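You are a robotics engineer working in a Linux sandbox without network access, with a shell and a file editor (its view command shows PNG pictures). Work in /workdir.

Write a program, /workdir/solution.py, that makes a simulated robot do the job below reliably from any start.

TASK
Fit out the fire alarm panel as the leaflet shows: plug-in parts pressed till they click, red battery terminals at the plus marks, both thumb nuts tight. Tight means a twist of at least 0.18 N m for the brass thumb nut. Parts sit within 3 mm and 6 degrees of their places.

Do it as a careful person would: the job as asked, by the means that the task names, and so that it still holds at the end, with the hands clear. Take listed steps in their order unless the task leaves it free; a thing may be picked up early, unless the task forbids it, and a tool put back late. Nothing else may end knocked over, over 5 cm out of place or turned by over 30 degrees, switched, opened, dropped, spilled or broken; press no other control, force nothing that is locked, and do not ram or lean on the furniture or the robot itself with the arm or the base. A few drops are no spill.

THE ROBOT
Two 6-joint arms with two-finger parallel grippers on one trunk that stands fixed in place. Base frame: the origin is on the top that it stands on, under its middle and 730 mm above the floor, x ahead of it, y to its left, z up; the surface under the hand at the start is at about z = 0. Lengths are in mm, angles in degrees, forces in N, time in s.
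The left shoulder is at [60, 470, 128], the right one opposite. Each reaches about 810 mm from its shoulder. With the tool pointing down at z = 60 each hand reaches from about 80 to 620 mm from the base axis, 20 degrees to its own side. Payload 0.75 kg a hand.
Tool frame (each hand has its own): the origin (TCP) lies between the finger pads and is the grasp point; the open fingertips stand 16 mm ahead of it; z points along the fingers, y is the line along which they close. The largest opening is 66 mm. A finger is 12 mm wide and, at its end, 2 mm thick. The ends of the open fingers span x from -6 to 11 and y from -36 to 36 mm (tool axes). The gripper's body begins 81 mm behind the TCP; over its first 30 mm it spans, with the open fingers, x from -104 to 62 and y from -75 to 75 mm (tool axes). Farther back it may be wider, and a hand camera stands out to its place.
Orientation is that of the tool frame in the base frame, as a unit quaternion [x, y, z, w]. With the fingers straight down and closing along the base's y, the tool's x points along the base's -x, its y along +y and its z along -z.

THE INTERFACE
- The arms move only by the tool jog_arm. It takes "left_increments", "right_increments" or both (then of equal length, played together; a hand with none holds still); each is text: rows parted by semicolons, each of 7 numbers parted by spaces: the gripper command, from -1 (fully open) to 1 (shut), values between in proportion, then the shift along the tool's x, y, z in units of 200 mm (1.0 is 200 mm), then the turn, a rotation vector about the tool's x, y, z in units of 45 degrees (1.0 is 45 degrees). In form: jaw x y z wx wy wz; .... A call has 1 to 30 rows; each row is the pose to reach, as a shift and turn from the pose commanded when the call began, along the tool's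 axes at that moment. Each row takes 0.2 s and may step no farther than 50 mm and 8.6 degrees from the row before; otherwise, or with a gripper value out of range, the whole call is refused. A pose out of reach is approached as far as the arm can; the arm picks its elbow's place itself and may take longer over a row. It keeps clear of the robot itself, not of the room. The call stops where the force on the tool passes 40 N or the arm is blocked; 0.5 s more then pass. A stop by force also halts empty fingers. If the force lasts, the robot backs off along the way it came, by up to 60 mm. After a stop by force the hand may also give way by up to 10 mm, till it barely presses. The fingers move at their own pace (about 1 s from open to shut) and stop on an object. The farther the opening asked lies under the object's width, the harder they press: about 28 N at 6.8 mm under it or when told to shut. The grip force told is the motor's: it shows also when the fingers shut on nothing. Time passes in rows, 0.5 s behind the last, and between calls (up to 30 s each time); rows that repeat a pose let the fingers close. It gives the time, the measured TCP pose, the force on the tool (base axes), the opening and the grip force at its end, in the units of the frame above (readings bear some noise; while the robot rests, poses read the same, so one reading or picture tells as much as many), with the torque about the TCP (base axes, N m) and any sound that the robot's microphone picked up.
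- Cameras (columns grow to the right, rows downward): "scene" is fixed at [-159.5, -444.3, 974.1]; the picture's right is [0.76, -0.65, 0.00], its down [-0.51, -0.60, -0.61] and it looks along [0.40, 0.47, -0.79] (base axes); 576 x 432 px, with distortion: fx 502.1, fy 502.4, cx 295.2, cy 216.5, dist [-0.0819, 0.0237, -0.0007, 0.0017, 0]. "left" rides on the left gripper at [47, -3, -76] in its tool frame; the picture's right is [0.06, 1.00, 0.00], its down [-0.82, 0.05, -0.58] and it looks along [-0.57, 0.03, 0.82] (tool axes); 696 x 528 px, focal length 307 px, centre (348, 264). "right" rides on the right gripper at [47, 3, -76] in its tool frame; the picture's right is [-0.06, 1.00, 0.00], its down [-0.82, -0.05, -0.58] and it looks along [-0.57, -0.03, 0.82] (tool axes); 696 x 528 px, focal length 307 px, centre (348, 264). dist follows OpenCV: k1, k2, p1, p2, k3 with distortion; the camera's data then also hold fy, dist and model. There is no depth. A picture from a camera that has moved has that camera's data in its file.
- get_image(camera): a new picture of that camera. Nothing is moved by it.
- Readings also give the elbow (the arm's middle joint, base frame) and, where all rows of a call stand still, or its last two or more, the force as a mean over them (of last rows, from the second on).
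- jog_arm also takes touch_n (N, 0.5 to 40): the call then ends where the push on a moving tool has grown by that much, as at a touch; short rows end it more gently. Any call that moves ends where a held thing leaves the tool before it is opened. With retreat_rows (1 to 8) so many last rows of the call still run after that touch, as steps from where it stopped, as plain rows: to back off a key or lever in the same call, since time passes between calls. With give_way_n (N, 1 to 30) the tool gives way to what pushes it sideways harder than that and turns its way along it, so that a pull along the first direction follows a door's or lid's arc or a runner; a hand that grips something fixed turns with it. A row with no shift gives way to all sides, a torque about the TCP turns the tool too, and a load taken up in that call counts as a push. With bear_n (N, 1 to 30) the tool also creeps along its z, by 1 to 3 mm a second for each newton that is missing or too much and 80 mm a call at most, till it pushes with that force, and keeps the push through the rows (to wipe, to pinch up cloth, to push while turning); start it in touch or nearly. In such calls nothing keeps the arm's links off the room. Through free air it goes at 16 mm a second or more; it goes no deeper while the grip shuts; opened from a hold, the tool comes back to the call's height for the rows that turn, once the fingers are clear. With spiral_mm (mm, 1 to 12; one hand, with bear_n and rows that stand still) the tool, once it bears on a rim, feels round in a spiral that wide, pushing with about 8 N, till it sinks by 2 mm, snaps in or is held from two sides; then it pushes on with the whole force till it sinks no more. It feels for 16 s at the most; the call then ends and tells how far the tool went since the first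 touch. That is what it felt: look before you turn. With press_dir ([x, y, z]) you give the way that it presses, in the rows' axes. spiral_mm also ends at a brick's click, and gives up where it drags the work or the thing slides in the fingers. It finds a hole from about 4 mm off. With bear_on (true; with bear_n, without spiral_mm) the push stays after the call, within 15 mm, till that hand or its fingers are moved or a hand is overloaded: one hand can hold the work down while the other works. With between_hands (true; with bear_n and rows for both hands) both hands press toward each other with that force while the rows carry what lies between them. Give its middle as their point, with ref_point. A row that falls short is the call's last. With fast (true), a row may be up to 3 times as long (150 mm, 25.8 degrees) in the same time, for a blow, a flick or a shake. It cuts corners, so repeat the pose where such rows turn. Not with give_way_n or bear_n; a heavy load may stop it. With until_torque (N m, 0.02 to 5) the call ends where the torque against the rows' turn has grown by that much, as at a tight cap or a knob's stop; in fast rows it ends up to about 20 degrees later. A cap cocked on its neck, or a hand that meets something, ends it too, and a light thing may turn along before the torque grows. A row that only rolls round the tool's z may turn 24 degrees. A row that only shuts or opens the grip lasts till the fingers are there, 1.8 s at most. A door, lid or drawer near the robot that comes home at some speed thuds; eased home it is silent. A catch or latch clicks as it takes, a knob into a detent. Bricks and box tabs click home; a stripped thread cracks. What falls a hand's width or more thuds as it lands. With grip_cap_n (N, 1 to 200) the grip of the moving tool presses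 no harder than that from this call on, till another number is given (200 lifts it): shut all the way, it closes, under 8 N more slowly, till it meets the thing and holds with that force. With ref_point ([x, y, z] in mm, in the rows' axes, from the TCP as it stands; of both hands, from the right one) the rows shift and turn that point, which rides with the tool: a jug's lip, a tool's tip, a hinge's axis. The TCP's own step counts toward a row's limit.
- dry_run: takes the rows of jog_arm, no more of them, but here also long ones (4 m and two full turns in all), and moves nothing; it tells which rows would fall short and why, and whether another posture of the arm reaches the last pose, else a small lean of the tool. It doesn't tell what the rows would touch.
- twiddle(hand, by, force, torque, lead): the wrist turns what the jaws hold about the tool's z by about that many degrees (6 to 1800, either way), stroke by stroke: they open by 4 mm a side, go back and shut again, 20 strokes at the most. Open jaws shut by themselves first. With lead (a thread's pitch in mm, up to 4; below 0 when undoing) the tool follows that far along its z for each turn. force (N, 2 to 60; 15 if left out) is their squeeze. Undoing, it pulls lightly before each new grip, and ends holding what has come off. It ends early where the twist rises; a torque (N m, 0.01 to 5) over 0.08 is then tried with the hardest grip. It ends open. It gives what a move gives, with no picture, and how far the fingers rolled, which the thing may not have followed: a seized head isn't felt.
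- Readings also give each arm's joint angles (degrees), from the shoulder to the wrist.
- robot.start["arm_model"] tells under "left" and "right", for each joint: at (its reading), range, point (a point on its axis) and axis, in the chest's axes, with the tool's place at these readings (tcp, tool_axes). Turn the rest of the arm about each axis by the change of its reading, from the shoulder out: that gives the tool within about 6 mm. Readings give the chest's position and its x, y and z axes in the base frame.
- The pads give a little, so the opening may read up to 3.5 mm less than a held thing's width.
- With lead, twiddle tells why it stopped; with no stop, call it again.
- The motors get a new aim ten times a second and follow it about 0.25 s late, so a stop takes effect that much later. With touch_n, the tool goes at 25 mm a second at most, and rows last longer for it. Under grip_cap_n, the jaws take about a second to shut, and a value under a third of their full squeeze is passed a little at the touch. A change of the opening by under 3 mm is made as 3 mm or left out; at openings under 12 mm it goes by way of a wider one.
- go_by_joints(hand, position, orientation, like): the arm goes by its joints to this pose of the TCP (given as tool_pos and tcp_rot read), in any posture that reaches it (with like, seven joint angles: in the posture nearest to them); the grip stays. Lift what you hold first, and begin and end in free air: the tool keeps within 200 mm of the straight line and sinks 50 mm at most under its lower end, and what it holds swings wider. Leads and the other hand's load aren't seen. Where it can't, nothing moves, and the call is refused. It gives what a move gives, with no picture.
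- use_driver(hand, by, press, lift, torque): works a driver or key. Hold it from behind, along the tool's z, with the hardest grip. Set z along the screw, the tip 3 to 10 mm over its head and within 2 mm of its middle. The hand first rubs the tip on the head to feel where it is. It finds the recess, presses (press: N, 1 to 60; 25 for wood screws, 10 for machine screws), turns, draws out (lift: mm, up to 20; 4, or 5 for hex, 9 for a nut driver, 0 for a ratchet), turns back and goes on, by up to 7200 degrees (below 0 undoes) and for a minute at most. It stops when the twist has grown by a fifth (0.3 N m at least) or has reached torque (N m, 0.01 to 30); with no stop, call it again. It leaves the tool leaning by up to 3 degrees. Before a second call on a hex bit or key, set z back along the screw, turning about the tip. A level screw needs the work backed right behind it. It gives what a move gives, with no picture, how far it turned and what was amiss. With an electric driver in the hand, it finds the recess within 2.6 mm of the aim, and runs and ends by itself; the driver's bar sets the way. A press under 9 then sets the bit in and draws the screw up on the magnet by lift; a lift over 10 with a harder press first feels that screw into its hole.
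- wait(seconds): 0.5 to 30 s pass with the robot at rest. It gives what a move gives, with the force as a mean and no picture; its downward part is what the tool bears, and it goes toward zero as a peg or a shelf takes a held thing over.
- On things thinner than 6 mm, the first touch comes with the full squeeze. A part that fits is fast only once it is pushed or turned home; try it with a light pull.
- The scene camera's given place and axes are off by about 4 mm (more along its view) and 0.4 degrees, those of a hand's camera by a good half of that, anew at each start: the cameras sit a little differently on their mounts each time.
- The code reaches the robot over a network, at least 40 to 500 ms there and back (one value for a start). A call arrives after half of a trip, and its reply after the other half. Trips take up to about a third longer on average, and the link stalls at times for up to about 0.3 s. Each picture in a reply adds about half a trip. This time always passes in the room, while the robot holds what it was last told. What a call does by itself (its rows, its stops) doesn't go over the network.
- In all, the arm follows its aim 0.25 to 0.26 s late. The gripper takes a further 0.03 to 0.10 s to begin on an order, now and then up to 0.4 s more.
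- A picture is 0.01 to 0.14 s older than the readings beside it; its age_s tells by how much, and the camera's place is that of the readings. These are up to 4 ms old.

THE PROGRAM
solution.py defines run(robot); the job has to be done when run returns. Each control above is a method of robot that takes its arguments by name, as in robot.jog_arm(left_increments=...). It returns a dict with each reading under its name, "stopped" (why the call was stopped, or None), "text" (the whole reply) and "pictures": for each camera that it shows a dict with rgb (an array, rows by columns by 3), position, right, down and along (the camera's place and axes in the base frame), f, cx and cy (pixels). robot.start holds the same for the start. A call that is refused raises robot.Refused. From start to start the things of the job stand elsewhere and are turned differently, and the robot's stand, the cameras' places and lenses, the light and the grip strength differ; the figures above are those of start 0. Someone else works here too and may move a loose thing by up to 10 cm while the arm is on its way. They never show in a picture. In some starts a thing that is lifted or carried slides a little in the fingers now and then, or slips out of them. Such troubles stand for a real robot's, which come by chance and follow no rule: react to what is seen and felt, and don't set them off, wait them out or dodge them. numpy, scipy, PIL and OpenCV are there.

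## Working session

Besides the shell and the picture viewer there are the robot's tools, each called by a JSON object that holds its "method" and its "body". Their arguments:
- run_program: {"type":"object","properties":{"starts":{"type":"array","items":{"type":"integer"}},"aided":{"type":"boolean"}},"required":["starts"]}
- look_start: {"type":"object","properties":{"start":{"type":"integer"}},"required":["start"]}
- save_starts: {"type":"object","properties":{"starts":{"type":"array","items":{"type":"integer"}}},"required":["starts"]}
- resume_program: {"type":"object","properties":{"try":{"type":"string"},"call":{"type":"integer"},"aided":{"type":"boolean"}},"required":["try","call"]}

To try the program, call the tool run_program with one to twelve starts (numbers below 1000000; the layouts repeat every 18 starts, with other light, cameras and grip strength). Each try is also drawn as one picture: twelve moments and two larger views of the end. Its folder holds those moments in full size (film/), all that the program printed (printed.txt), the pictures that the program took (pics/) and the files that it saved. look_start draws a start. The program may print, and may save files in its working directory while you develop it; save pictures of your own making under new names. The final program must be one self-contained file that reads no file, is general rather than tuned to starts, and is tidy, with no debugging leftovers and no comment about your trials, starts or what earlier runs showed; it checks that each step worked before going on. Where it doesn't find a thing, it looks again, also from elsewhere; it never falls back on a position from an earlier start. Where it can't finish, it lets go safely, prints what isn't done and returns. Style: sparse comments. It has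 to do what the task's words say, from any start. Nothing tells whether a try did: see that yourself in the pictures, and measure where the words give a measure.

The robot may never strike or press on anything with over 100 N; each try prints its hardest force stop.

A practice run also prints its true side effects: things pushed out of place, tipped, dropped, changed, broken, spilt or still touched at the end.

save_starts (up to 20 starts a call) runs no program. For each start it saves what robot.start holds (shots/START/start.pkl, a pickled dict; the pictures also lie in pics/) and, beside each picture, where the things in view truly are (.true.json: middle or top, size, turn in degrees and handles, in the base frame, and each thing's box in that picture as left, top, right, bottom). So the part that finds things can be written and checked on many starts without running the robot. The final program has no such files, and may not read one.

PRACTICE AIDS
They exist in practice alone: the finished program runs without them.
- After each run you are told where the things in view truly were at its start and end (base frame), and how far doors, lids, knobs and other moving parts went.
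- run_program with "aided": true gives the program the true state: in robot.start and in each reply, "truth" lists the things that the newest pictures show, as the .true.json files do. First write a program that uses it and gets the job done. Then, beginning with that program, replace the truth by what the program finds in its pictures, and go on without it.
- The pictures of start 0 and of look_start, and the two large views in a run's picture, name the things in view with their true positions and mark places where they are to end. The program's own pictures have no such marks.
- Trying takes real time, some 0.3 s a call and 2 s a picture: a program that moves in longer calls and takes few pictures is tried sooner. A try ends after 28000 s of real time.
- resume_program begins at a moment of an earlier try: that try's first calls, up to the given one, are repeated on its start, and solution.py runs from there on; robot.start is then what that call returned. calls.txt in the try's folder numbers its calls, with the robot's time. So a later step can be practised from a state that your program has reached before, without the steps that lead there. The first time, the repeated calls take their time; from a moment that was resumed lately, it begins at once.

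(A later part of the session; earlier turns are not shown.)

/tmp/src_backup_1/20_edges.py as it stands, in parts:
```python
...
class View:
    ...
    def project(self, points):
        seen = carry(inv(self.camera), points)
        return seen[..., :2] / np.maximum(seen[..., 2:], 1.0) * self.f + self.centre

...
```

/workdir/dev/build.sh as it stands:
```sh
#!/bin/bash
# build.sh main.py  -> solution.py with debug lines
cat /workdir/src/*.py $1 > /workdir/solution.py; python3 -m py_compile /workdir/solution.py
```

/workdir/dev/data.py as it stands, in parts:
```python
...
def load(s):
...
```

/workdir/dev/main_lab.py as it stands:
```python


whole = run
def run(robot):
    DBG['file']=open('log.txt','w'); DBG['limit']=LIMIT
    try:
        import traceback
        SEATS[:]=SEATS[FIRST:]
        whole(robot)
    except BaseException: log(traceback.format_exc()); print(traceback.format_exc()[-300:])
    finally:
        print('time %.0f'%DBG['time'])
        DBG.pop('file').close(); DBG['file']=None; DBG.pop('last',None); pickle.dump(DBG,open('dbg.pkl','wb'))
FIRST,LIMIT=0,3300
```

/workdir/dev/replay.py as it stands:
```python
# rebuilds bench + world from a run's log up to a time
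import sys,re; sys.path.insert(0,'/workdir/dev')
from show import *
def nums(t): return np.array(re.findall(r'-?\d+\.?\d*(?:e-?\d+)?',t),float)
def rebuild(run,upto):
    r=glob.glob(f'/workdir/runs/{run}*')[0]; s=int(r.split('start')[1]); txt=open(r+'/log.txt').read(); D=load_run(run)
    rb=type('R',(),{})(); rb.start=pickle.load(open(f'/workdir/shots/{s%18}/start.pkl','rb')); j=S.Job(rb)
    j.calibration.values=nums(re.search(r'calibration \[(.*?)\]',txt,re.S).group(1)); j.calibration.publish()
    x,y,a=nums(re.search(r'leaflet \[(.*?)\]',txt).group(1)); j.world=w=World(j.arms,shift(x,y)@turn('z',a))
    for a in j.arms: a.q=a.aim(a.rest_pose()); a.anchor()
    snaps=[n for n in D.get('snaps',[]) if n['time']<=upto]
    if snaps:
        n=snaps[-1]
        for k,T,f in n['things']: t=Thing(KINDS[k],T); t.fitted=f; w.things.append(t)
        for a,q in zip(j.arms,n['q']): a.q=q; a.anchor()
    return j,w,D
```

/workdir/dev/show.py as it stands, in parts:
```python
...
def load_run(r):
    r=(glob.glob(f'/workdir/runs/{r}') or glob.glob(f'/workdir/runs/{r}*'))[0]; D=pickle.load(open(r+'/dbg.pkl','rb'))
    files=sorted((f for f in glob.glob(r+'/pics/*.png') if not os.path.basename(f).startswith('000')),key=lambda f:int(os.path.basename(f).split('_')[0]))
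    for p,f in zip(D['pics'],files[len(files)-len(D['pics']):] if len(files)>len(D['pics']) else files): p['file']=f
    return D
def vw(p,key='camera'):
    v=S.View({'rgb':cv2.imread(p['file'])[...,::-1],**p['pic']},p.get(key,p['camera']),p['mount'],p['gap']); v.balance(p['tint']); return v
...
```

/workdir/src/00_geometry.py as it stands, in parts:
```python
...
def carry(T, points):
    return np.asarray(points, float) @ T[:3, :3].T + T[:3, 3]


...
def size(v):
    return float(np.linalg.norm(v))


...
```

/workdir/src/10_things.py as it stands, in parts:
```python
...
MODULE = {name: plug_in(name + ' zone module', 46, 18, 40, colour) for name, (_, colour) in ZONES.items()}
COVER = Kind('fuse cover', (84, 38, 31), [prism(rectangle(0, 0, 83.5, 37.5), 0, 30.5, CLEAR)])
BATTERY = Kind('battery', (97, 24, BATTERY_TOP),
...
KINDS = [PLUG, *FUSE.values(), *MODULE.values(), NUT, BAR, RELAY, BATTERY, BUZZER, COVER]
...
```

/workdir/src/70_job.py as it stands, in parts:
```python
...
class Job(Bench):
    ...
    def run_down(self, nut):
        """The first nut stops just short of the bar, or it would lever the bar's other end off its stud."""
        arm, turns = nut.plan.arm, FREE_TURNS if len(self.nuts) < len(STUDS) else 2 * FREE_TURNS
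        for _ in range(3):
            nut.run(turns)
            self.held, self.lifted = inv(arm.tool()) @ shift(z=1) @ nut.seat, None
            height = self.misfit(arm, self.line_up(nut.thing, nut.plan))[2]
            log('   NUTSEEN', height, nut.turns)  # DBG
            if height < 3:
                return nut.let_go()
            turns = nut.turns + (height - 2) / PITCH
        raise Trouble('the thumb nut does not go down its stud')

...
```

{"method": "run_program", "body": {"starts": [900,901,902,903,904,905,906,907,908,909], "aided": true}}

```text
start 900: the program ran to its end; ended at 431 s after 149 calls; force stops 0; side effects: none; picture: runs/019_start900/film.png
truly, at the start (base frame, mm): standby battery middle [426.0, -213.0, 29.0], turned -86.0 degrees; standby battery middle [438.0, -320.0, 29.0], turned 113.0 degrees; red clamp bar middle [335.0, -273.0, 5.0], turned -78.0 degrees; red zone module middle [250.0, 251.0, 9.0], turned -86.0 degrees; green terminal plug middle [123.0, 151.0, 8.0], turned -147.0 degrees; yellow zone module middle [202.0, 421.0, 9.0], turned 10.0 degrees; green terminal plug middle [225.0, 95.0, 8.0], turned 14.0 degrees; green zone module middle [424.0, 292.0, 9.0], turned 109.0 degrees; green terminal plug middle [182.0, 168.0, 8.0], turned 94.0 degrees; blue zone module middle [361.0, 490.0, 9.0], turned 147.0 degrees; green terminal plug middle [201.0, 49.0, 8.0], turned -13.0 degrees; purple fuse middle [553.0, 421.0, 6.0], turned 35.0 degrees; orange fuse middle [492.0, 272.0, 6.0], turned -148.0 degrees; brown fuse middle [333.0, 308.0, 6.0], turned 118.0 degrees; white relay middle [288.0, 320.0, 11.0], turned 90.0 degrees; white relay middle [582.0, 315.0, 11.0], turned -14.0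 degrees
truly, at the end (base frame, mm): standby battery middle [426.0, -213.0, 29.0], turned -86.0 degrees; standby battery middle [438.0, -320.0, 29.0], turned 113.0 degrees; red clamp bar middle [335.0, -273.0, 5.0], turned -78.0 degrees; red zone module middle [250.0, 251.0, 9.0], turned -86.0 degrees; green terminal plug middle [123.0, 151.0, 8.0], turned -147.0 degrees; yellow zone module middle [327.0, 75.0, 25.0], turned -95.0 degrees; green terminal plug middle [225.0, 95.0, 8.0], turned 14.0 degrees; green zone module middle [409.0, 147.0, 25.0], turned 112.0 degrees; green terminal plug middle [182.0, 168.0, 8.0], turned 94.0 degrees; blue zone module middle [361.0, 490.0, 9.0], turned 147.0 degrees; green terminal plug middle [201.0, 49.0, 8.0], turned -13.0 degrees; purple fuse middle [553.0, 421.0, 6.0], turned 35.0 degrees; orange fuse middle [492.0, 272.0, 6.0], turned -148.0 degrees; brown fuse middle [333.0, 308.0, 6.0], turned 118.0 degrees; white relay middle [363.0, 160.0, 24.0], turned -2.0 degrees; white relay middle [582.0, 315.0, 11.0], turned -14.0 degrees
time 431

start 901: the program ran to its end; ended at 372 s after 126 calls; force stops 0; side effects: none; picture: runs/019_start901/film.png
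truly, at the start (base frame, mm): standby battery middle [441.0, -256.0, 29.0], turned 136.0 degrees; standby battery middle [270.0, -269.0, 29.0], turned 30.0 degrees; red clamp bar middle [355.0, -316.0, 5.0], turned 99.0 degrees; red zone module middle [506.0, 342.0, 9.0], turned 133.0 degrees; green terminal plug middle [258.0, 201.0, 8.0], turned -83.0 degrees; yellow zone module middle [438.0, 247.0, 9.0], turned -121.0 degrees; green terminal plug middle [251.0, 75.0, 8.0], turned -121.0 degrees; green zone module middle [179.0, 335.0, 9.0], turned -172.0 degrees; green terminal plug middle [160.0, 11.0, 8.0], turned -175.0 degrees; blue zone module middle [186.0, 181.0, 9.0], turned -57.0 degrees; green terminal plug middle [209.0, -56.0, 8.0], turned 30.0 degrees; purple fuse middle [122.0, 262.0, 6.0], turned 135.0 degrees; orange fuse middle [275.0, 334.0, 6.0], turned 114.0 degrees; brown fuse middle [259.0, 398.0, 6.0], turned 9.0 degrees; white relay middle [533.0, 270.0, 11.0], turned 35.0 degrees; white relay middle [322.0, 227.0, 11.0], turned -36.0 degrees
truly, at the end (base frame, mm): standby battery middle [441.0, -256.0, 29.0], turned 136.0 degrees; standby battery middle [270.0, -269.0, 29.0], turned 30.0 degrees; red clamp bar middle [355.0, -316.0, 5.0], turned 99.0 degrees; red zone module middle [299.0, 122.0, 31.0], turned -180.0 degrees; green terminal plug middle [258.0, 201.0, 8.0], turned -83.0 degrees; yellow zone module middle [399.0, 21.0, 25.0], turned -1.0 degrees; green terminal plug middle [251.0, 75.0, 8.0], turned -121.0 degrees; green zone module middle [179.0, 335.0, 9.0], turned -172.0 degrees; green terminal plug middle [160.0, 11.0, 8.0], turned -175.0 degrees; blue zone module middle [414.0, 95.0, 25.0], turned -114.0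 degrees; green terminal plug middle [209.0, -56.0, 8.0], turned 30.0 degrees; purple fuse middle [122.0, 262.0, 6.0], turned 135.0 degrees; orange fuse middle [349.0, 149.0, 20.0], turned -90.0 degrees; brown fuse middle [259.0, 398.0, 6.0], turned 9.0 degrees; white relay middle [533.0, 270.0, 11.0], turned 35.0 degrees; white relay middle [322.0, 227.0, 11.0], turned -36.0 degrees
time 372

start 902: the program ran to its end; ended at 321 s after 124 calls; force stops 0; side effects: none; picture: runs/019_start902/film.png
truly, at the start (base frame, mm): standby battery middle [448.0, -240.0, 29.0], turned -176.0 degrees; standby battery middle [545.0, -307.0, 29.0], turned 49.0 degrees; red clamp bar middle [378.0, -337.0, 5.0], turned 85.0 degrees; red zone module middle [158.0, 26.0, 9.0], turned -82.0 degrees; green terminal plug middle [242.0, 144.0, 11.0], turned -105.0 degrees; yellow zone module middle [222.0, 207.0, 9.0], turned -112.0 degrees; green terminal plug middle [223.0, 50.0, 8.0], turned 140.0 degrees; green zone module middle [498.0, 364.0, 9.0], turned 0.0 degrees; green terminal plug middle [212.0, -35.0, 8.0], turned 175.0 degrees; blue zone module middle [240.0, 388.0, 9.0], turned -36.0 degrees; green terminal plug middle [230.0, -84.0, 8.0], turned 120.0 degrees; purple fuse middle [331.0, 259.0, 6.0], turned 69.0 degrees; orange fuse middle [415.0, 256.0, 6.0], turned -173.0 degrees; brown fuse middle [384.0, 363.0, 6.0], turned -105.0 degrees; white relay middle [480.0, 281.0, 11.0], turned 85.0 degrees; white relay middle [183.0, 311.0, 11.0], turned 94.0 degrees
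truly, at the end (base frame, mm): standby battery middle [379.0, -85.0, 40.0], turned 9.0 degrees; standby battery middle [545.0, -307.0, 29.0], turned 49.0 degrees; red clamp bar middle [378.0, -337.0, 5.0], turned 85.0 degrees; red zone module middle [158.0, 26.0, 9.0], turned -82.0 degrees; green terminal plug middle [242.0, 145.0, 11.0], turned -104.0 degrees; yellow zone module middle [222.0, 207.0, 9.0], turned -112.0 degrees; green terminal plug middle [242.0, 121.0, 11.0], turned -66.0 degrees; green zone module middle [498.0, 364.0, 9.0], turned 0.0 degrees; green terminal plug middle [212.0, -35.0, 8.0], turned 175.0 degrees; blue zone module middle [240.0, 388.0, 9.0], turned -36.0 degrees; green terminal plug middle [230.0, -84.0, 8.0], turned 120.0 degrees; purple fuse middle [300.0, 65.0, 22.0], turned -2.0 degrees; orange fuse middle [387.0, 124.0, 22.0], turned 90.0 degrees; brown fuse middle [412.0, 99.0, 19.0], turned -179.0 degrees; white relay middle [480.0, 281.0, 11.0], turned 85.0 degrees; white relay middle [183.0, 311.0, 11.0], turned 94.0 degrees
time 321

start 903: the program ran to its end; ended at 325 s after 123 calls; force stops 0; side effects: none; picture: runs/019_start903/film.png
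truly, at the start (base frame, mm): standby battery middle [406.0, -231.0, 29.0], turned -134.0 degrees; standby battery middle [537.0, -284.0, 29.0], turned -154.0 degrees; red clamp bar middle [214.0, -263.0, 5.0], turned -86.0 degrees; red zone module middle [399.0, 232.0, 9.0], turned -146.0 degrees; green terminal plug middle [129.0, 191.0, 8.0], turned -15.0 degrees; yellow zone module middle [484.0, 274.0, 9.0], turned -149.0 degrees; green terminal plug middle [219.0, 29.0, 8.0], turned 145.0 degrees; green zone module middle [397.0, 449.0, 9.0], turned 161.0 degrees; green terminal plug middle [263.0, 31.0, 8.0], turned -146.0 degrees; blue zone module middle [211.0, 232.0, 9.0], turned -65.0 degrees; green terminal plug middle [203.0, -79.0, 8.0], turned -95.0 degrees; purple fuse middle [574.0, 344.0, 6.0], turned 37.0 degrees; brown fuse middle [296.0, 363.0, 6.0], turned -61.0 degrees; white relay middle [318.0, 293.0, 11.0], turned -165.0 degrees; white relay middle [204.0, 315.0, 11.0], turned -84.0 degrees; black buzzer middle [123.0, -29.0, 11.0], turned -51.0 degrees
truly, at the end (base frame, mm): standby battery middle [406.0, -231.0, 29.0], turned -134.0 degrees; standby battery middle [537.0, -284.0, 29.0], turned -154.0 degrees; red clamp bar middle [214.0, -263.0, 5.0], turned -86.0 degrees; red zone module middle [396.0, 12.0, 25.0], turned -70.0 degrees; green terminal plug middle [129.0, 191.0, 8.0], turned -15.0 degrees; yellow zone module middle [484.0, 274.0, 9.0], turned -149.0 degrees; green terminal plug middle [219.0, 29.0, 8.0], turned 145.0 degrees; green zone module middle [404.0, 69.0, 25.0], turned -157.0 degrees; green terminal plug middle [374.0, -17.0, 21.0], turned -1.0 degrees; blue zone module middle [211.0, 232.0, 9.0],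 turned -65.0 degrees; green terminal plug middle [203.0, -79.0, 8.0], turned -95.0 degrees; purple fuse middle [362.0, 49.0, 16.0], turned 51.0 degrees; orange fuse middle [462.0, 347.0, 6.0], turned 132.0 degrees; brown fuse middle [296.0, 363.0, 6.0], turned -61.0 degrees; white relay middle [318.0, 293.0, 11.0], turned -165.0 degrees; white relay middle [204.0, 315.0, 11.0], turned -84.0 degrees
time 325

start 904: the program ran to its end; ended at 367 s after 134 calls; force stops 0; side effects: none; picture: runs/019_start904/film.png
truly, at the start (base frame, mm): standby battery middle [418.0, -212.0, 29.0], turned -60.0 degrees; standby battery middle [405.0, -281.0, 29.0], turned -84.0 degrees; red clamp bar middle [321.0, -277.0, 5.0], turned -89.0 degrees; red zone module middle [330.0, 350.0, 9.0], turned -140.0 degrees; green terminal plug middle [129.0, 42.0, 8.0], turned 6.0 degrees; yellow zone module middle [213.0, 441.0, 9.0], turned 135.0 degrees; green terminal plug middle [79.0, 45.0, 8.0], turned 95.0 degrees; green zone module middle [230.0, 218.0, 9.0], turned 121.0 degrees; green terminal plug middle [233.0, 150.0, 8.0], turned -164.0 degrees; blue zone module middle [427.0, 339.0, 9.0], turned -3.0 degrees; green terminal plug middle [153.0, -32.0, 8.0], turned 3.0 degrees; purple fuse middle [329.0, 272.0, 6.0], turned -29.0 degrees; orange fuse middle [257.0, 316.0, 6.0], turned -127.0 degrees; brown fuse middle [490.0, 384.0, 6.0], turned 141.0 degrees; white relay middle [454.0, 248.0, 11.0], turned 111.0 degrees; white relay middle [250.0, -22.0, 11.0], turned -128.0 degrees
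truly, at the end (base frame, mm): standby battery middle [418.0, -212.0, 29.0], turned -60.0 degrees; standby battery middle [405.0, -281.0, 29.0], turned -84.0 degrees; red clamp bar middle [293.0, -41.0, 27.0], turned -160.0 degrees; red zone module middle [355.0, 101.0, 38.0], turned 91.0 degrees; green terminal plug middle [129.0, 42.0, 8.0], turned 6.0 degrees; yellow zone module middle [213.0, 441.0, 9.0], turned 135.0 degrees; green terminal plug middle [79.0, 45.0, 8.0], turned 95.0 degrees; green zone module middle [398.0, 29.0, 25.0], turned 0.0 degrees; green terminal plug middle [233.0, 150.0, 8.0], turned -164.0 degrees; blue zone module middle [427.0, 339.0, 9.0], turned -3.0 degrees; green terminal plug middle [153.0, -32.0, 8.0], turned 3.0 degrees; purple fuse middle [355.0, 12.0, 19.0], turned 2.0 degrees; orange fuse middle [257.0, 316.0, 6.0], turned -127.0 degrees; brown fuse middle [406.0, 129.0, 22.0], turned 161.0 degrees; white relay middle [376.0, 67.0, 26.0], turned -59.0 degrees; white relay middle [250.0, -22.0, 11.0], turned -128.0 degrees
time 367

start 905: the program ran to its end; ended at 502 s after 166 calls; force stops 0; side effects: none; picture: runs/019_start905/film.png
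truly, at the start (base frame, mm): standby battery middle [393.0, -219.0, 29.0], turned -88.0 degrees; standby battery middle [373.0, -315.0, 29.0], turned 141.0 degrees; red clamp bar middle [562.0, -330.0, 5.0], turned 8.0 degrees; red zone module middle [185.0, 348.0, 9.0], turned -83.0 degrees; green terminal plug middle [259.0, 132.0, 8.0], turned -9.0 degrees; yellow zone module middle [410.0, 258.0, 9.0], turned 172.0 degrees; green terminal plug middle [210.0, 104.0, 8.0], turned -8.0 degrees; green zone module middle [294.0, 255.0, 9.0], turned -93.0 degrees; green terminal plug middle [245.0, -122.0, 8.0], turned -14.0 degrees; blue zone module middle [98.0, 94.0, 9.0], turned 99.0 degrees; green terminal plug middle [173.0, -4.0, 8.0], turned 140.0 degrees; purple fuse middle [381.0, 384.0, 6.0], turned 37.0 degrees; orange fuse middle [103.0, 252.0, 6.0], turned 107.0 degrees; brown fuse middle [517.0, 258.0, 6.0], turned -146.0 degrees; white relay middle [457.0, 333.0, 11.0], turned -103.0 degrees; white relay middle [513.0, -75.0, 11.0], turned 98.0 degrees
truly, at the end (base frame, mm): standby battery middle [393.0, -219.0, 29.0], turned -88.0 degrees; standby battery middle [373.0, -315.0, 29.0], turned 141.0 degrees; red clamp bar middle [562.0, -330.0, 5.0], turned 8.0 degrees; red zone module middle [366.0, -40.0, 18.0], turned -90.0 degrees; green terminal plug middle [304.0, 98.0, 18.0], turned 93.0 degrees; yellow zone module middle [410.0, 258.0, 9.0], turned 172.0 degrees; green terminal plug middle [210.0, 104.0, 8.0], turned -8.0 degrees; green zone module middle [294.0, 255.0, 9.0], turned -93.0 degrees; green terminal plug middle [245.0, -122.0, 8.0], turned -14.0 degrees; blue zone module middle [98.0, 94.0, 9.0], turned 99.0 degrees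; green terminal plug middle [173.0, -4.0, 8.0], turned 140.0 degrees; purple fuse middle [381.0, 384.0, 6.0], turned 37.0 degrees; orange fuse middle [141.0, 80.0, 6.0], turned -46.0 degrees; brown fuse middle [517.0, 258.0, 6.0], turned -146.0 degrees; white relay middle [310.0, 130.0, 28.0], turned 180.0 degrees; white relay middle [513.0, -75.0, 11.0], turned 98.0 degrees
time 502

start 906: the program ran to its end; ended at 414 s after 143 calls; force stops 0; side effects: none; picture: runs/019_start906/film.png
truly, at the start (base frame, mm): standby battery middle [371.0, -93.0, 29.0], turned -78.0 degrees; standby battery middle [357.0, -200.0, 29.0], turned 146.0 degrees; red clamp bar middle [97.0, -137.0, 5.0], turned -54.0 degrees; red zone module middle [440.0, 443.0, 9.0], turned 146.0 degrees; green terminal plug middle [83.0, 136.0, 8.0], turned -95.0 degrees; yellow zone module middle [330.0, 413.0, 9.0], turned -147.0 degrees; green terminal plug middle [205.0, 243.0, 8.0], turned 50.0 degrees; green zone module middle [490.0, 455.0, 9.0], turned -177.0 degrees; green terminal plug middle [175.0, 43.0, 8.0], turned -44.0 degrees; blue zone module middle [57.0, 312.0, 9.0], turned -18.0 degrees; green terminal plug middle [137.0, 93.0, 8.0], turned 165.0 degrees; purple fuse middle [243.0, 519.0, 6.0], turned -106.0 degrees; orange fuse middle [248.0, 382.0, 6.0], turned -177.0 degrees; brown fuse middle [155.0, 359.0, 6.0], turned 41.0 degrees; white relay middle [306.0, 570.0, 11.0], turned 113.0 degrees; white relay middle [254.0, 439.0, 11.0], turned 134.0 degrees
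truly, at the end (base frame, mm): standby battery middle [257.0, 50.0, 33.0], turned 180.0 degrees; standby battery middle [357.0, -200.0, 29.0], turned 146.0 degrees; red clamp bar middle [97.0, -137.0, 5.0], turned -54.0 degrees; red zone module middle [351.0, 61.0, 28.0], turned 89.0 degrees; green terminal plug middle [83.0, 136.0, 8.0], turned -95.0 degrees; yellow zone module middle [360.0, 242.0, 25.0], turned -161.0 degrees; green terminal plug middle [377.0, 105.0, 12.0], turned -175.0 degrees; green zone module middle [490.0, 455.0, 9.0], turned -177.0 degrees; green terminal plug middle [175.0, 43.0, 8.0], turned -44.0 degrees; blue zone module middle [57.0, 312.0, 9.0], turned -18.0 degrees; green terminal plug middle [137.0, 93.0, 8.0], turned 165.0 degrees; purple fuse middle [243.0, 519.0, 6.0], turned -106.0 degrees; orange fuse middle [248.0, 382.0, 6.0], turned -177.0 degrees; brown fuse middle [293.0, 179.0, 22.0], turned -146.0 degrees; white relay middle [306.0, 570.0, 11.0], turned 113.0 degrees; white relay middle [254.0, 439.0, 11.0], turned 134.0 degrees
time 414

start 907: the program ran to its end; ended at 319 s after 106 calls; force stops 0; side effects: none; picture: runs/019_start907/film.png
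truly, at the start (base frame, mm): standby battery middle [345.0, -257.0, 29.0], turned -174.0 degrees; standby battery middle [509.0, -326.0, 29.0], turned -92.0 degrees; red clamp bar middle [278.0, -286.0, 5.0], turned -103.0 degrees; red zone module middle [379.0, 279.0, 9.0], turned 69.0 degrees; green terminal plug middle [182.0, 60.0, 8.0], turned -103.0 degrees; yellow zone module middle [533.0, 244.0, 9.0], turned -166.0 degrees; green terminal plug middle [256.0, 91.0, 8.0], turned 8.0 degrees; green zone module middle [397.0, 409.0, 9.0], turned 171.0 degrees; green terminal plug middle [175.0, -54.0, 8.0], turned -88.0 degrees; blue zone module middle [183.0, 221.0, 9.0], turned 37.0 degrees; green terminal plug middle [276.0, -55.0, 11.0], turned -92.0 degrees; purple fuse middle [313.0, 193.0, 6.0], turned 6.0 degrees; orange fuse middle [118.0, 153.0, 6.0], turned 65.0 degrees; brown fuse middle [525.0, 362.0, 6.0], turned 142.0 degrees; white relay middle [126.0, 101.0, 11.0], turned 7.0 degrees; white relay middle [186.0, 112.0, 11.0], turned -77.0 degrees
truly, at the end (base frame, mm): standby battery middle [345.0, -257.0, 29.0], turned -174.0 degrees; standby battery middle [509.0, -326.0, 29.0], turned -92.0 degrees; red clamp bar middle [278.0, -286.0, 5.0], turned -103.0 degrees; red zone module middle [379.0, 279.0, 9.0], turned 69.0 degrees; green terminal plug middle [182.0, 60.0, 8.0], turned -103.0 degrees; yellow zone module middle [533.0, 244.0, 9.0], turned -166.0 degrees; green terminal plug middle [256.0, 91.0, 8.0], turned 8.0 degrees; green zone module middle [397.0, 409.0, 9.0], turned 171.0 degrees; green terminal plug middle [175.0, -54.0, 8.0], turned -88.0 degrees; blue zone module middle [386.0, 20.0, 25.0], turned -103.0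 degrees; purple fuse middle [324.0, 257.0, 6.0], turned 85.0 degrees; orange fuse middle [118.0, 153.0, 6.0], turned 65.0 degrees; brown fuse middle [525.0, 362.0, 6.0], turned 142.0 degrees; white relay middle [126.0, 101.0, 11.0], turned 7.0 degrees; white relay middle [345.0, 10.0, 25.0], turned -90.0 degrees; black buzzer middle [288.0, 323.0, 11.0], turned -44.0 degrees
time 319

start 908: the program ran to its end; ended at 366 s after 136 calls; force stops 0; side effects: none; picture: runs/019_start908/film.png
truly, at the start (base frame, mm): standby battery middle [411.0, -268.0, 29.0], turned 26.0 degrees; red clamp bar middle [112.0, -175.0, 5.0], turned 67.0 degrees; red zone module middle [398.0, 315.0, 9.0], turned 105.0 degrees; green terminal plug middle [203.0, 127.0, 8.0], turned -2.0 degrees; yellow zone module middle [443.0, 225.0, 9.0], turned 88.0 degrees; green terminal plug middle [216.0, 42.0, 8.0], turned -94.0 degrees; green zone module middle [558.0, 288.0, 9.0], turned -171.0 degrees; green terminal plug middle [161.0, 107.0, 8.0], turned -107.0 degrees; blue zone module middle [231.0, 190.0, 9.0], turned -7.0 degrees; green terminal plug middle [152.0, -57.0, 8.0], turned -164.0 degrees; purple fuse middle [232.0, -55.0, 6.0], turned 43.0 degrees; orange fuse middle [351.0, 431.0, 6.0], turned -106.0 degrees; brown fuse middle [204.0, 366.0, 6.0], turned -102.0 degrees; white relay middle [484.0, 315.0, 11.0], turned -123.0 degrees; white relay middle [205.0, 310.0, 11.0], turned 3.0 degrees; black buzzer middle [319.0, 207.0, 11.0], turned 124.0 degrees
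truly, at the end (base frame, mm): standby battery middle [411.0, -268.0, 29.0], turned 26.0 degrees; standby battery middle [333.0, 3.0, 28.0], turned -128.0 degrees; red clamp bar middle [112.0, -175.0, 5.0], turned 67.0 degrees; red zone module middle [398.0, 315.0, 9.0], turned 105.0 degrees; green terminal plug middle [449.0, 72.0, 19.0], turned 0.0 degrees; yellow zone module middle [443.0, 225.0, 9.0], turned 88.0 degrees; green terminal plug middle [216.0, 42.0, 8.0], turned -94.0 degrees; green zone module middle [387.0, 56.0, 25.0], turned 104.0 degrees; green terminal plug middle [161.0, 107.0, 8.0], turned -107.0 degrees; blue zone module middle [231.0, 190.0, 9.0], turned -7.0 degrees; green terminal plug middle [152.0, -57.0, 8.0], turned -164.0 degrees; purple fuse middle [318.0, 266.0, 6.0], turned 104.0 degrees; orange fuse middle [351.0, 431.0, 6.0], turned -106.0 degrees; brown fuse middle [204.0, 366.0, 6.0], turned -102.0 degrees; white relay middle [417.0, 111.0, 26.0], turned -180.0 degrees; white relay middle [205.0, 310.0, 11.0], turned 3.0 degrees
time 366

start 909: the program ran to its end; ended at 375 s after 128 calls; force stops 0; side effects: none; picture: runs/019_start909/film.png
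truly, at the start (base frame, mm): standby battery middle [305.0, -285.0, 29.0], turned -176.0 degrees; standby battery middle [469.0, -235.0, 29.0], turned -30.0 degrees; red clamp bar middle [196.0, -290.0, 5.0], turned -25.0 degrees; red zone module middle [262.0, 354.0, 9.0], turned -41.0 degrees; green terminal plug middle [227.0, 95.0, 8.0], turned -128.0 degrees; yellow zone module middle [618.0, 412.0, 9.0], turned 136.0 degrees; green terminal plug middle [258.0, -16.0, 8.0], turned -131.0 degrees; green zone module middle [258.0, 210.0, 9.0], turned -103.0 degrees; green terminal plug middle [228.0, -89.0, 8.0], turned -171.0 degrees; blue zone module middle [62.0, 204.0, 9.0], turned -138.0 degrees; green terminal plug middle [176.0, 37.0, 8.0], turned 26.0 degrees; purple fuse middle [437.0, 196.0, 6.0], turned 93.0 degrees; orange fuse middle [473.0, 451.0, 6.0], turned -90.0 degrees; brown fuse middle [152.0, 82.0, 6.0], turned 14.0 degrees; white relay middle [112.0, 131.0, 11.0], turned -93.0 degrees; white relay middle [450.0, 248.0, 11.0], turned -142.0 degrees
truly, at the end (base frame, mm): standby battery middle [312.0, -16.0, 32.0], turned 0.0 degrees; standby battery middle [469.0, -235.0, 29.0], turned -30.0 degrees; red clamp bar middle [292.0, -104.0, 27.0], turned 0.0 degrees; red zone module middle [262.0, 354.0, 9.0], turned -41.0 degrees; green terminal plug middle [227.0, 95.0, 8.0], turned -128.0 degrees; yellow zone module middle [618.0, 412.0, 9.0], turned 136.0 degrees; green terminal plug middle [258.0, -16.0, 8.0], turned -131.0 degrees; green zone module middle [258.0, 210.0, 9.0], turned -103.0 degrees; green terminal plug middle [219.0, -88.0, 8.0], turned 171.0 degrees; blue zone module middle [62.0, 204.0, 9.0], turned -138.0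 degrees; green terminal plug middle [176.0, 37.0, 8.0], turned 26.0 degrees; purple fuse middle [306.0, 101.0, 20.0], turned 180.0 degrees; orange fuse middle [473.0, 451.0, 6.0], turned -90.0 degrees; brown fuse middle [152.0, 82.0, 6.0], turned 14.0 degrees; white relay middle [112.0, 131.0, 11.0], turned -93.0 degrees; white relay middle [326.0, 132.0, 32.0], turned 139.0 degrees
time 375
```

```bash
cd /workdir && dev/build.sh dev/main_lab.py; cat dev/show.py dev/sheet.py; python3 - <<'E'
import pickle,glob
D=pickle.load(open('/workdir/runs/019_start903/dbg.pkl','rb'))
print(D['drops']); p=D['pics'][D['drops'][0][2][0]]; print(p['truth'] if not isinstance(p['truth'],list) else p['truth'][:3])
E
grep -c TROUBLE runs/019*/log.txt; ls runs/019_start903 runs/019_start903/pics | head -20
```

```text
# show.py run idx... : pictures with in-hand overlay (magenta fit, cyan guess)
import sys; sys.path.insert(0,'/workdir/dev')
from data import *
import solution as S, cv2
from solution import *
def load_run(r):
    r=(glob.glob(f'/workdir/runs/{r}') or glob.glob(f'/workdir/runs/{r}*'))[0]; D=pickle.load(open(r+'/dbg.pkl','rb'))
    files=sorted((f for f in glob.glob(r+'/pics/*.png') if not os.path.basename(f).startswith('000')),key=lambda f:int(os.path.basename(f).split('_')[0]))
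    for p,f in zip(D['pics'],files[len(files)-len(D['pics']):] if len(files)>len(D['pics']) else files): p['file']=f
    return D
def vw(p,key='camera'):
    v=S.View({'rgb':cv2.imread(p['file'])[...,::-1],**p['pic']},p.get(key,p['camera']),p['mount'],p['gap']); v.balance(p['tint']); return v
def dots(im,v,model,T,col,k,o):
    pts=model.marks(v,T,3)[0]
    for q in (v.project(carry(T,pts))-o+.5)*k-.5: cv2.circle(im,tuple(np.round(q).astype(int)),0,col,-1)
if __name__=='__main__':
    a=sys.argv[1:]; full='f' in a; a=[x for x in a if x!='f']
    D=load_run(a[0]); ims=[]
    for i in map(int,a[1:]):
        p=D['pics'][i]; v=vw(p); (x0,y0,x1,y1),k=((0,0,696,528),.72) if full else ((218,70,478,330),1.45)
        im=cv2.resize(np.clip(255*(np.clip(v.image[y0:y1,x0:x1,::-1],0,255)/255)**0.75,0,255).astype(np.uint8),None,fx=k,fy=k,interpolation=cv2.INTER_CUBIC)
        if 'held' in p:
            m=Model(KINDS[p['held'][0]].solids); dots(im,v,m,v.tool@p['guess'],(255,255,0),k,np.array([x0,y0])); dots(im,v,m,v.tool@p['held'][1],(255,0,255),k,np.array([x0,y0]))
        im=np.ascontiguousarray(im[::-1,::-1]); cv2.putText(im,str(i),(4,16),0,.55,(0,255,255),1); ims.append(im)
    c=min(3 if full else 4,len(ims))
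    while len(ims)%c: ims.append(ims[0]*0)
    cv2.imwrite('/tmp/m.png',np.vstack([np.hstack(ims[i:i+c]) for i in range(0,len(ims),c)]))
# sheet.py run:idx ... in-hand crops with overlays (magenta fit, cyan guess)
import sys; sys.path.insert(0,'/workdir/dev')
from show import *
ims=[]; C={}
for a in sys.argv[1:]:
    r,i=a.split(':'); D=C.setdefault(r,None) or load_run('*'+r if '_' not in r else r); C[r]=D
    p=D['pics'][int(i)]; v=vw(p); (x0,y0,x1,y1),k=(268,90,428,320),1.75
    im=cv2.resize(np.clip(255*(np.clip(v.image[y0:y1,x0:x1,::-1],0,255)/255)**0.7,0,255).astype(np.uint8),None,fx=k,fy=k,interpolation=cv2.INTER_CUBIC)
    if 'held' in p:
        m=Model(KINDS[p['held'][0]].solids); dots(im,v,m,v.tool@p['guess'],(255,255,0),k,np.array([x0,y0])); dots(im,v,m,v.tool@p['held'][1],(255,0,255),k,np.array([x0,y0]))
    im=np.ascontiguousarray(im[::-1,::-1]); cv2.putText(im,a[-8:],(4,16),0,.55,(0,255,255),1); ims.append(im)
c=min(5,len(ims))
while len(ims)%c: ims.append(ims[0]*0)
cv2.imwrite('/tmp/m.png',np.vstack([np.hstack(ims[i:i+c]) for i in range(0,len(ims),c)]))
[(0, array([-20.77983802,  29.8287948 ,  15.        ]), [15, 16, 17], 126.4), (12, array([  20.11128294, -105.29601424,   15.        ]), [19, 20, 21], 165.4), (3, array([-58.66236872,  24.62871251,  15.        ]), [23, 24, 25], 203.6), (8, array([ -4.35654273, -73.63429486,  15.        ]), [27, 28, 29], 244.0), (5, array([ 33.14483242, 154.54392612,  15.        ]), [31, 32, 33], 287.3), (7, array([ 9.3181205 , 13.85270466, 15.        ]), [35, 36, 37], 318.0)]
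[{'name': 'standby battery', 'centre': [406.0, -231.0, 29.0], 'size': [24.0, 97.0, 57.0], 'yaw': -134.0, 'tilt': 0, 'foot_top_z': [0.0, 57.0]}, {'name': 'standby battery', 'centre': [537.0, -284.0, 29.0], 'size': [24.0, 97.0, 57.0], 'yaw': -154.0, 'tilt': 0, 'foot_top_z': [0.0, 57.0]}, {'name': 'red clamp bar', 'centre': [214.0, -263.0, 5.0], 'size': [123.0, 18.0, 10.0], 'yaw': -86.0, 'tilt': 0, 'foot_top_z': [0.0, 10.0]}]
runs/019_start900/log.txt:0
runs/019_start901/log.txt:1
runs/019_start902/log.txt:0
runs/019_start903/log.txt:0
runs/019_start904/log.txt:0
runs/019_start905/log.txt:0
runs/019_start906/log.txt:0
runs/019_start907/log.txt:2
runs/019_start908/log.txt:0
runs/019_start909/log.txt:0
runs/019_start903:
calls.txt
dbg.pkl
film
film.png
log.txt
pics
printed.txt
solution.py

runs/019_start903/pics:
000_left.json
000_left.png
000_right.json
000_right.png
000_scene.json
000_scene.png
004_left.json
004_left.png
006_left.json
```

```bash
cd /workdir && cat > dev/drops.py <<'E'
# data of run 019: parts dropped into the tray
import sys; sys.path.insert(0,'/workdir/dev')
from replay import *
NAMES={'terminal plug':'green terminal plug','buzzer':'black buzzer','relay':'white relay','battery':'standby battery','clamp bar':'red clamp bar','thumb nut':'brass thumb nut','fuse cover':'clear fuse cover'}
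def cases(pattern='019_start9*'):
    for r in sorted(glob.glob('/workdir/runs/'+pattern)):
        run=os.path.basename(r); D=load_run(run); earlier=[]
        for k,place,idx,t in D['drops']:
            kind=KINDS[k]; base=D['pics'][idx[0]]['base'] if idx else None
            L=[x for i in idx for x in (D['pics'][i]['truth'] or []) if kind.name.split()[-1] in x['name'] and (kind.name.split()[0] in x['name'] or kind.name in NAMES)]
            true=min(L,key=lambda x:size(carry(base,x['centre'])[:2]-place[:2]),default=None)
            yield dict(run=run,D=D,kind=kind,place=place,idx=idx,time=t,true=true,centre=carry(base,true['centre']) if true else None,base=base)
if __name__=='__main__':
    ims=[]
    for n,c in enumerate(cases()):
        print(n,c['run'][-3:],c['kind'].name,c['idx'],c['centre'],c['true'] and (c['true']['tilt'],c['true']['foot_top_z']), None if c['centre'] is None else '%.0f'%size(c['centre'][:2]-c['place'][:2]))
        if not c['idx']: continue
        P=c['centre'] if c['centre'] is not None else c['place']
        vs=[vw(c['D']['pics'][i],'final') for i in c['idx']]; v=min(vs,key=lambda v:size(v.project(P)-[348,200]))
        u=v.project(P); R=70 if c['kind'].extent[0]<60 else 120
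        im=cv2.warpAffine(np.clip(v.image[...,::-1],0,255).astype(np.uint8),np.array([[100/R,0,100-u[0]*100/R],[0,100/R,100-u[1]*100/R]]),(200,200),flags=cv2.INTER_CUBIC)
        im=(255*(im/255)**.8).astype(np.uint8); cv2.putText(im,'%d %s'%(n,c['kind'].name[:10]),(3,14),0,.45,(0,255,255),1); ims.append(im)
    while len(ims)%8: ims.append(ims[0]*0)
    cv2.imwrite('/tmp/m.png',np.vstack([np.hstack(ims[i:i+8]) for i in range(0,len(ims),8)]))
E
python3 dev/drops.py
```

```text
0 900 buzzer [26, 27, 28] [-26.    64.5   22.38] (180, [10.0, 36.0]) 47
1 900 thumb nut [30, 31, 32] None None None
2 900 relay [34, 35, 36] [-28.96 111.5   23.38] (90, [10.0, 38.0]) 41
3 900 yellow zone module [38, 39, 40] [-65.03  26.53  24.38] (90, [16.0, 34.0]) 44
4 900 green zone module [42, 43, 44] [17.03 98.46 24.38] (90, [16.0, 34.0]) 9
5 900 fuse cover [46, 47, 48] None None None
6 901 buzzer [17, 18, 19] [-33.38  46.91  20.4 ] (91, [10.0, 32.0]) 10
7 901 orange fuse [21, 22, 23] [-45.25 155.82  19.4 ] (59, [7.0, 34.0]) 80
8 901 red zone module [25, 26, 27] [-95.03 128.42  30.4 ] (85, [19.0, 42.0]) 90
9 901 blue zone module [30, 31, 32] [ 20.18 102.35  24.4 ] (90, [16.0, 34.0]) 11
10 901 yellow zone module [34, 35, 36] [ 5.77 28.23 24.4 ] (91, [10.0, 40.0]) 35
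11 901 fuse cover [38, 39, 40] None None None
12 902 terminal plug [18, 19, 20] [-148.61  122.53   10.24] (180, [0.0, 21.0]) 63
13 902 orange fuse [22, 23, 24] [ -3.61 125.67  21.24] (90, [16.0, 28.0]) 37
14 902 brown fuse [26, 27, 28] [ 21.41 100.69  18.24] (78, [9.0, 30.0]) 3
15 902 purple fuse [30, 31, 32] [-90.56  66.59  21.24] (145, [10.0, 34.0]) 33
16 902 thumb nut [34, 35, 36] None None None
17 902 battery [38, 39, 40] [-11.42 -83.34  39.24] (180, [11.0, 68.0]) 78
18 903 terminal plug [15, 16, 17] [-12.16 -18.15  20.28] (90, [10.0, 31.0]) 49
19 903 buzzer [19, 20, 21] [  32.35 -104.89   24.28] (74, [7.0, 43.0]) 12
20 903 purple fuse [23, 24, 25] [-24.55  47.78  15.28] (90, [10.0, 22.0]) 41
21 903 thumb nut [27, 28, 29] None None None
22 903 green zone module [31, 32, 33] [17.33 68.03 24.28] (90, [16.0, 34.0]) 88
23 903 red zone module [35, 36, 37] [ 9.67 10.98 24.28] (90, [16.0, 34.0]) 3
24 904 brown fuse [20, 21, 22] [ 19.39 128.4   23.21] (90, [10.0, 33.0]) 59
25 904 purple fuse [24, 25, 26] [-31.22  17.22  20.21] (63, [8.0, 29.0]) 63
26 904 relay [28, 29, 30] [-6.4  67.31 29.21] (90, [10.0, 45.0]) 35
27 904 red zone module [32, 33, 34] [-31.51 100.22  39.21] (37, [9.0, 68.0]) 58
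28 904 green zone module [36, 37, 38] [11.74 28.37 26.21] (91, [11.0, 39.0]) 20
29 904 clamp bar [40, 41, 42] [-93.02 -41.99  28.21] (174, [15.0, 39.0]) 19
30 905 terminal plug [33, 34, 35] [-91.71  96.93  17.58] (100, [9.0, 28.0]) 69
31 905 buzzer [37, 38, 39] [-55.42  20.06  24.58] (116, [6.0, 44.0]) 14
32 905 orange fuse [41, 42, 43] [-254.63   76.31    5.58] (90, [0.0, 12.0]) 159
33 905 thumb nut [45, 46, 47] None None None
34 905 relay [49, 50, 51] [-85.82 126.95  27.58] (59, [9.0, 46.0]) 19
35 905 red zone module [53, 54, 55] [-29.18 -42.84  17.58] (89, [4.0, 32.0]) 52
36 906 terminal plug [21, 22, 23] [ 37.14 -39.45  12.64] (90, [4.0, 19.0]) 26
37 906 brown fuse [25, 26, 27] [-47.96  33.28  22.64] (90, [16.0, 28.0]) 10
38 906 yellow zone module [29, 30, 31] [ 23.77 119.36  35.64] (167, [10.0, 60.0]) 32
39 906 red zone module [33, 34, 35] [-23.72 -49.36  21.64] (90, [4.0, 39.0]) 57
40 906 fuse cover [37, 38, 39] None None None
41 906 battery [41, 42, 43] [-82.03 -96.24  33.64] (92, [15.0, 50.0]) 67
42 907 purple fuse [17, 18, 19] [-58.8  256.26   6.05] (90, [0.0, 12.0]) 114
43 907 thumb nut [21, 22, 23] None None None
44 907 relay [25, 26, 27] [-34.31  10.11  25.05] (75, [8.0, 42.0]) 16
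45 907 blue zone module [29, 30, 31] [ 1.75 18.89 25.05] (90, [16.0, 34.0]) 22
46 907 fuse cover [33, 34, 35] None None None
47 908 terminal plug [21, 22, 23] [52.37 76.18 20.16] (63, [8.0, 31.0]) 38
48 908 purple fuse [25, 26, 27] [-80.41 268.97   7.16] (90, [0.0, 12.0]) 125
49 908 relay [29, 30, 31] [10.22 91.79 27.16] (90, [16.0, 37.0]) 8
50 908 green zone module [33, 34, 35] [-82.86  -9.06  29.16] (95, [15.0, 41.0]) 16
51 908 fuse cover [37, 38, 39] None None None
52 908 battery [41, 42, 43] [-63.     6.12  29.16] (90, [16.0, 40.0]) 120
53 909 buzzer [18, 19, 20] None None None
54 909 purple fuse [22, 23, 24] [-84.17  98.61  19.96] (50, [9.0, 31.0]) 23
55 909 thumb nut [26, 27, 28] None None None
56 909 relay [30, 31, 32] [-65.66 133.87  31.96] (90, [21.0, 42.0]) 4
57 909 battery [34, 35, 36] [-77.6  -14.31  31.96] (86, [14.0, 50.0]) 19
58 909 clamp bar [38, 39, 40] [ -96.37 -102.58   26.96] (1, [21.0, 33.0]) 35
```

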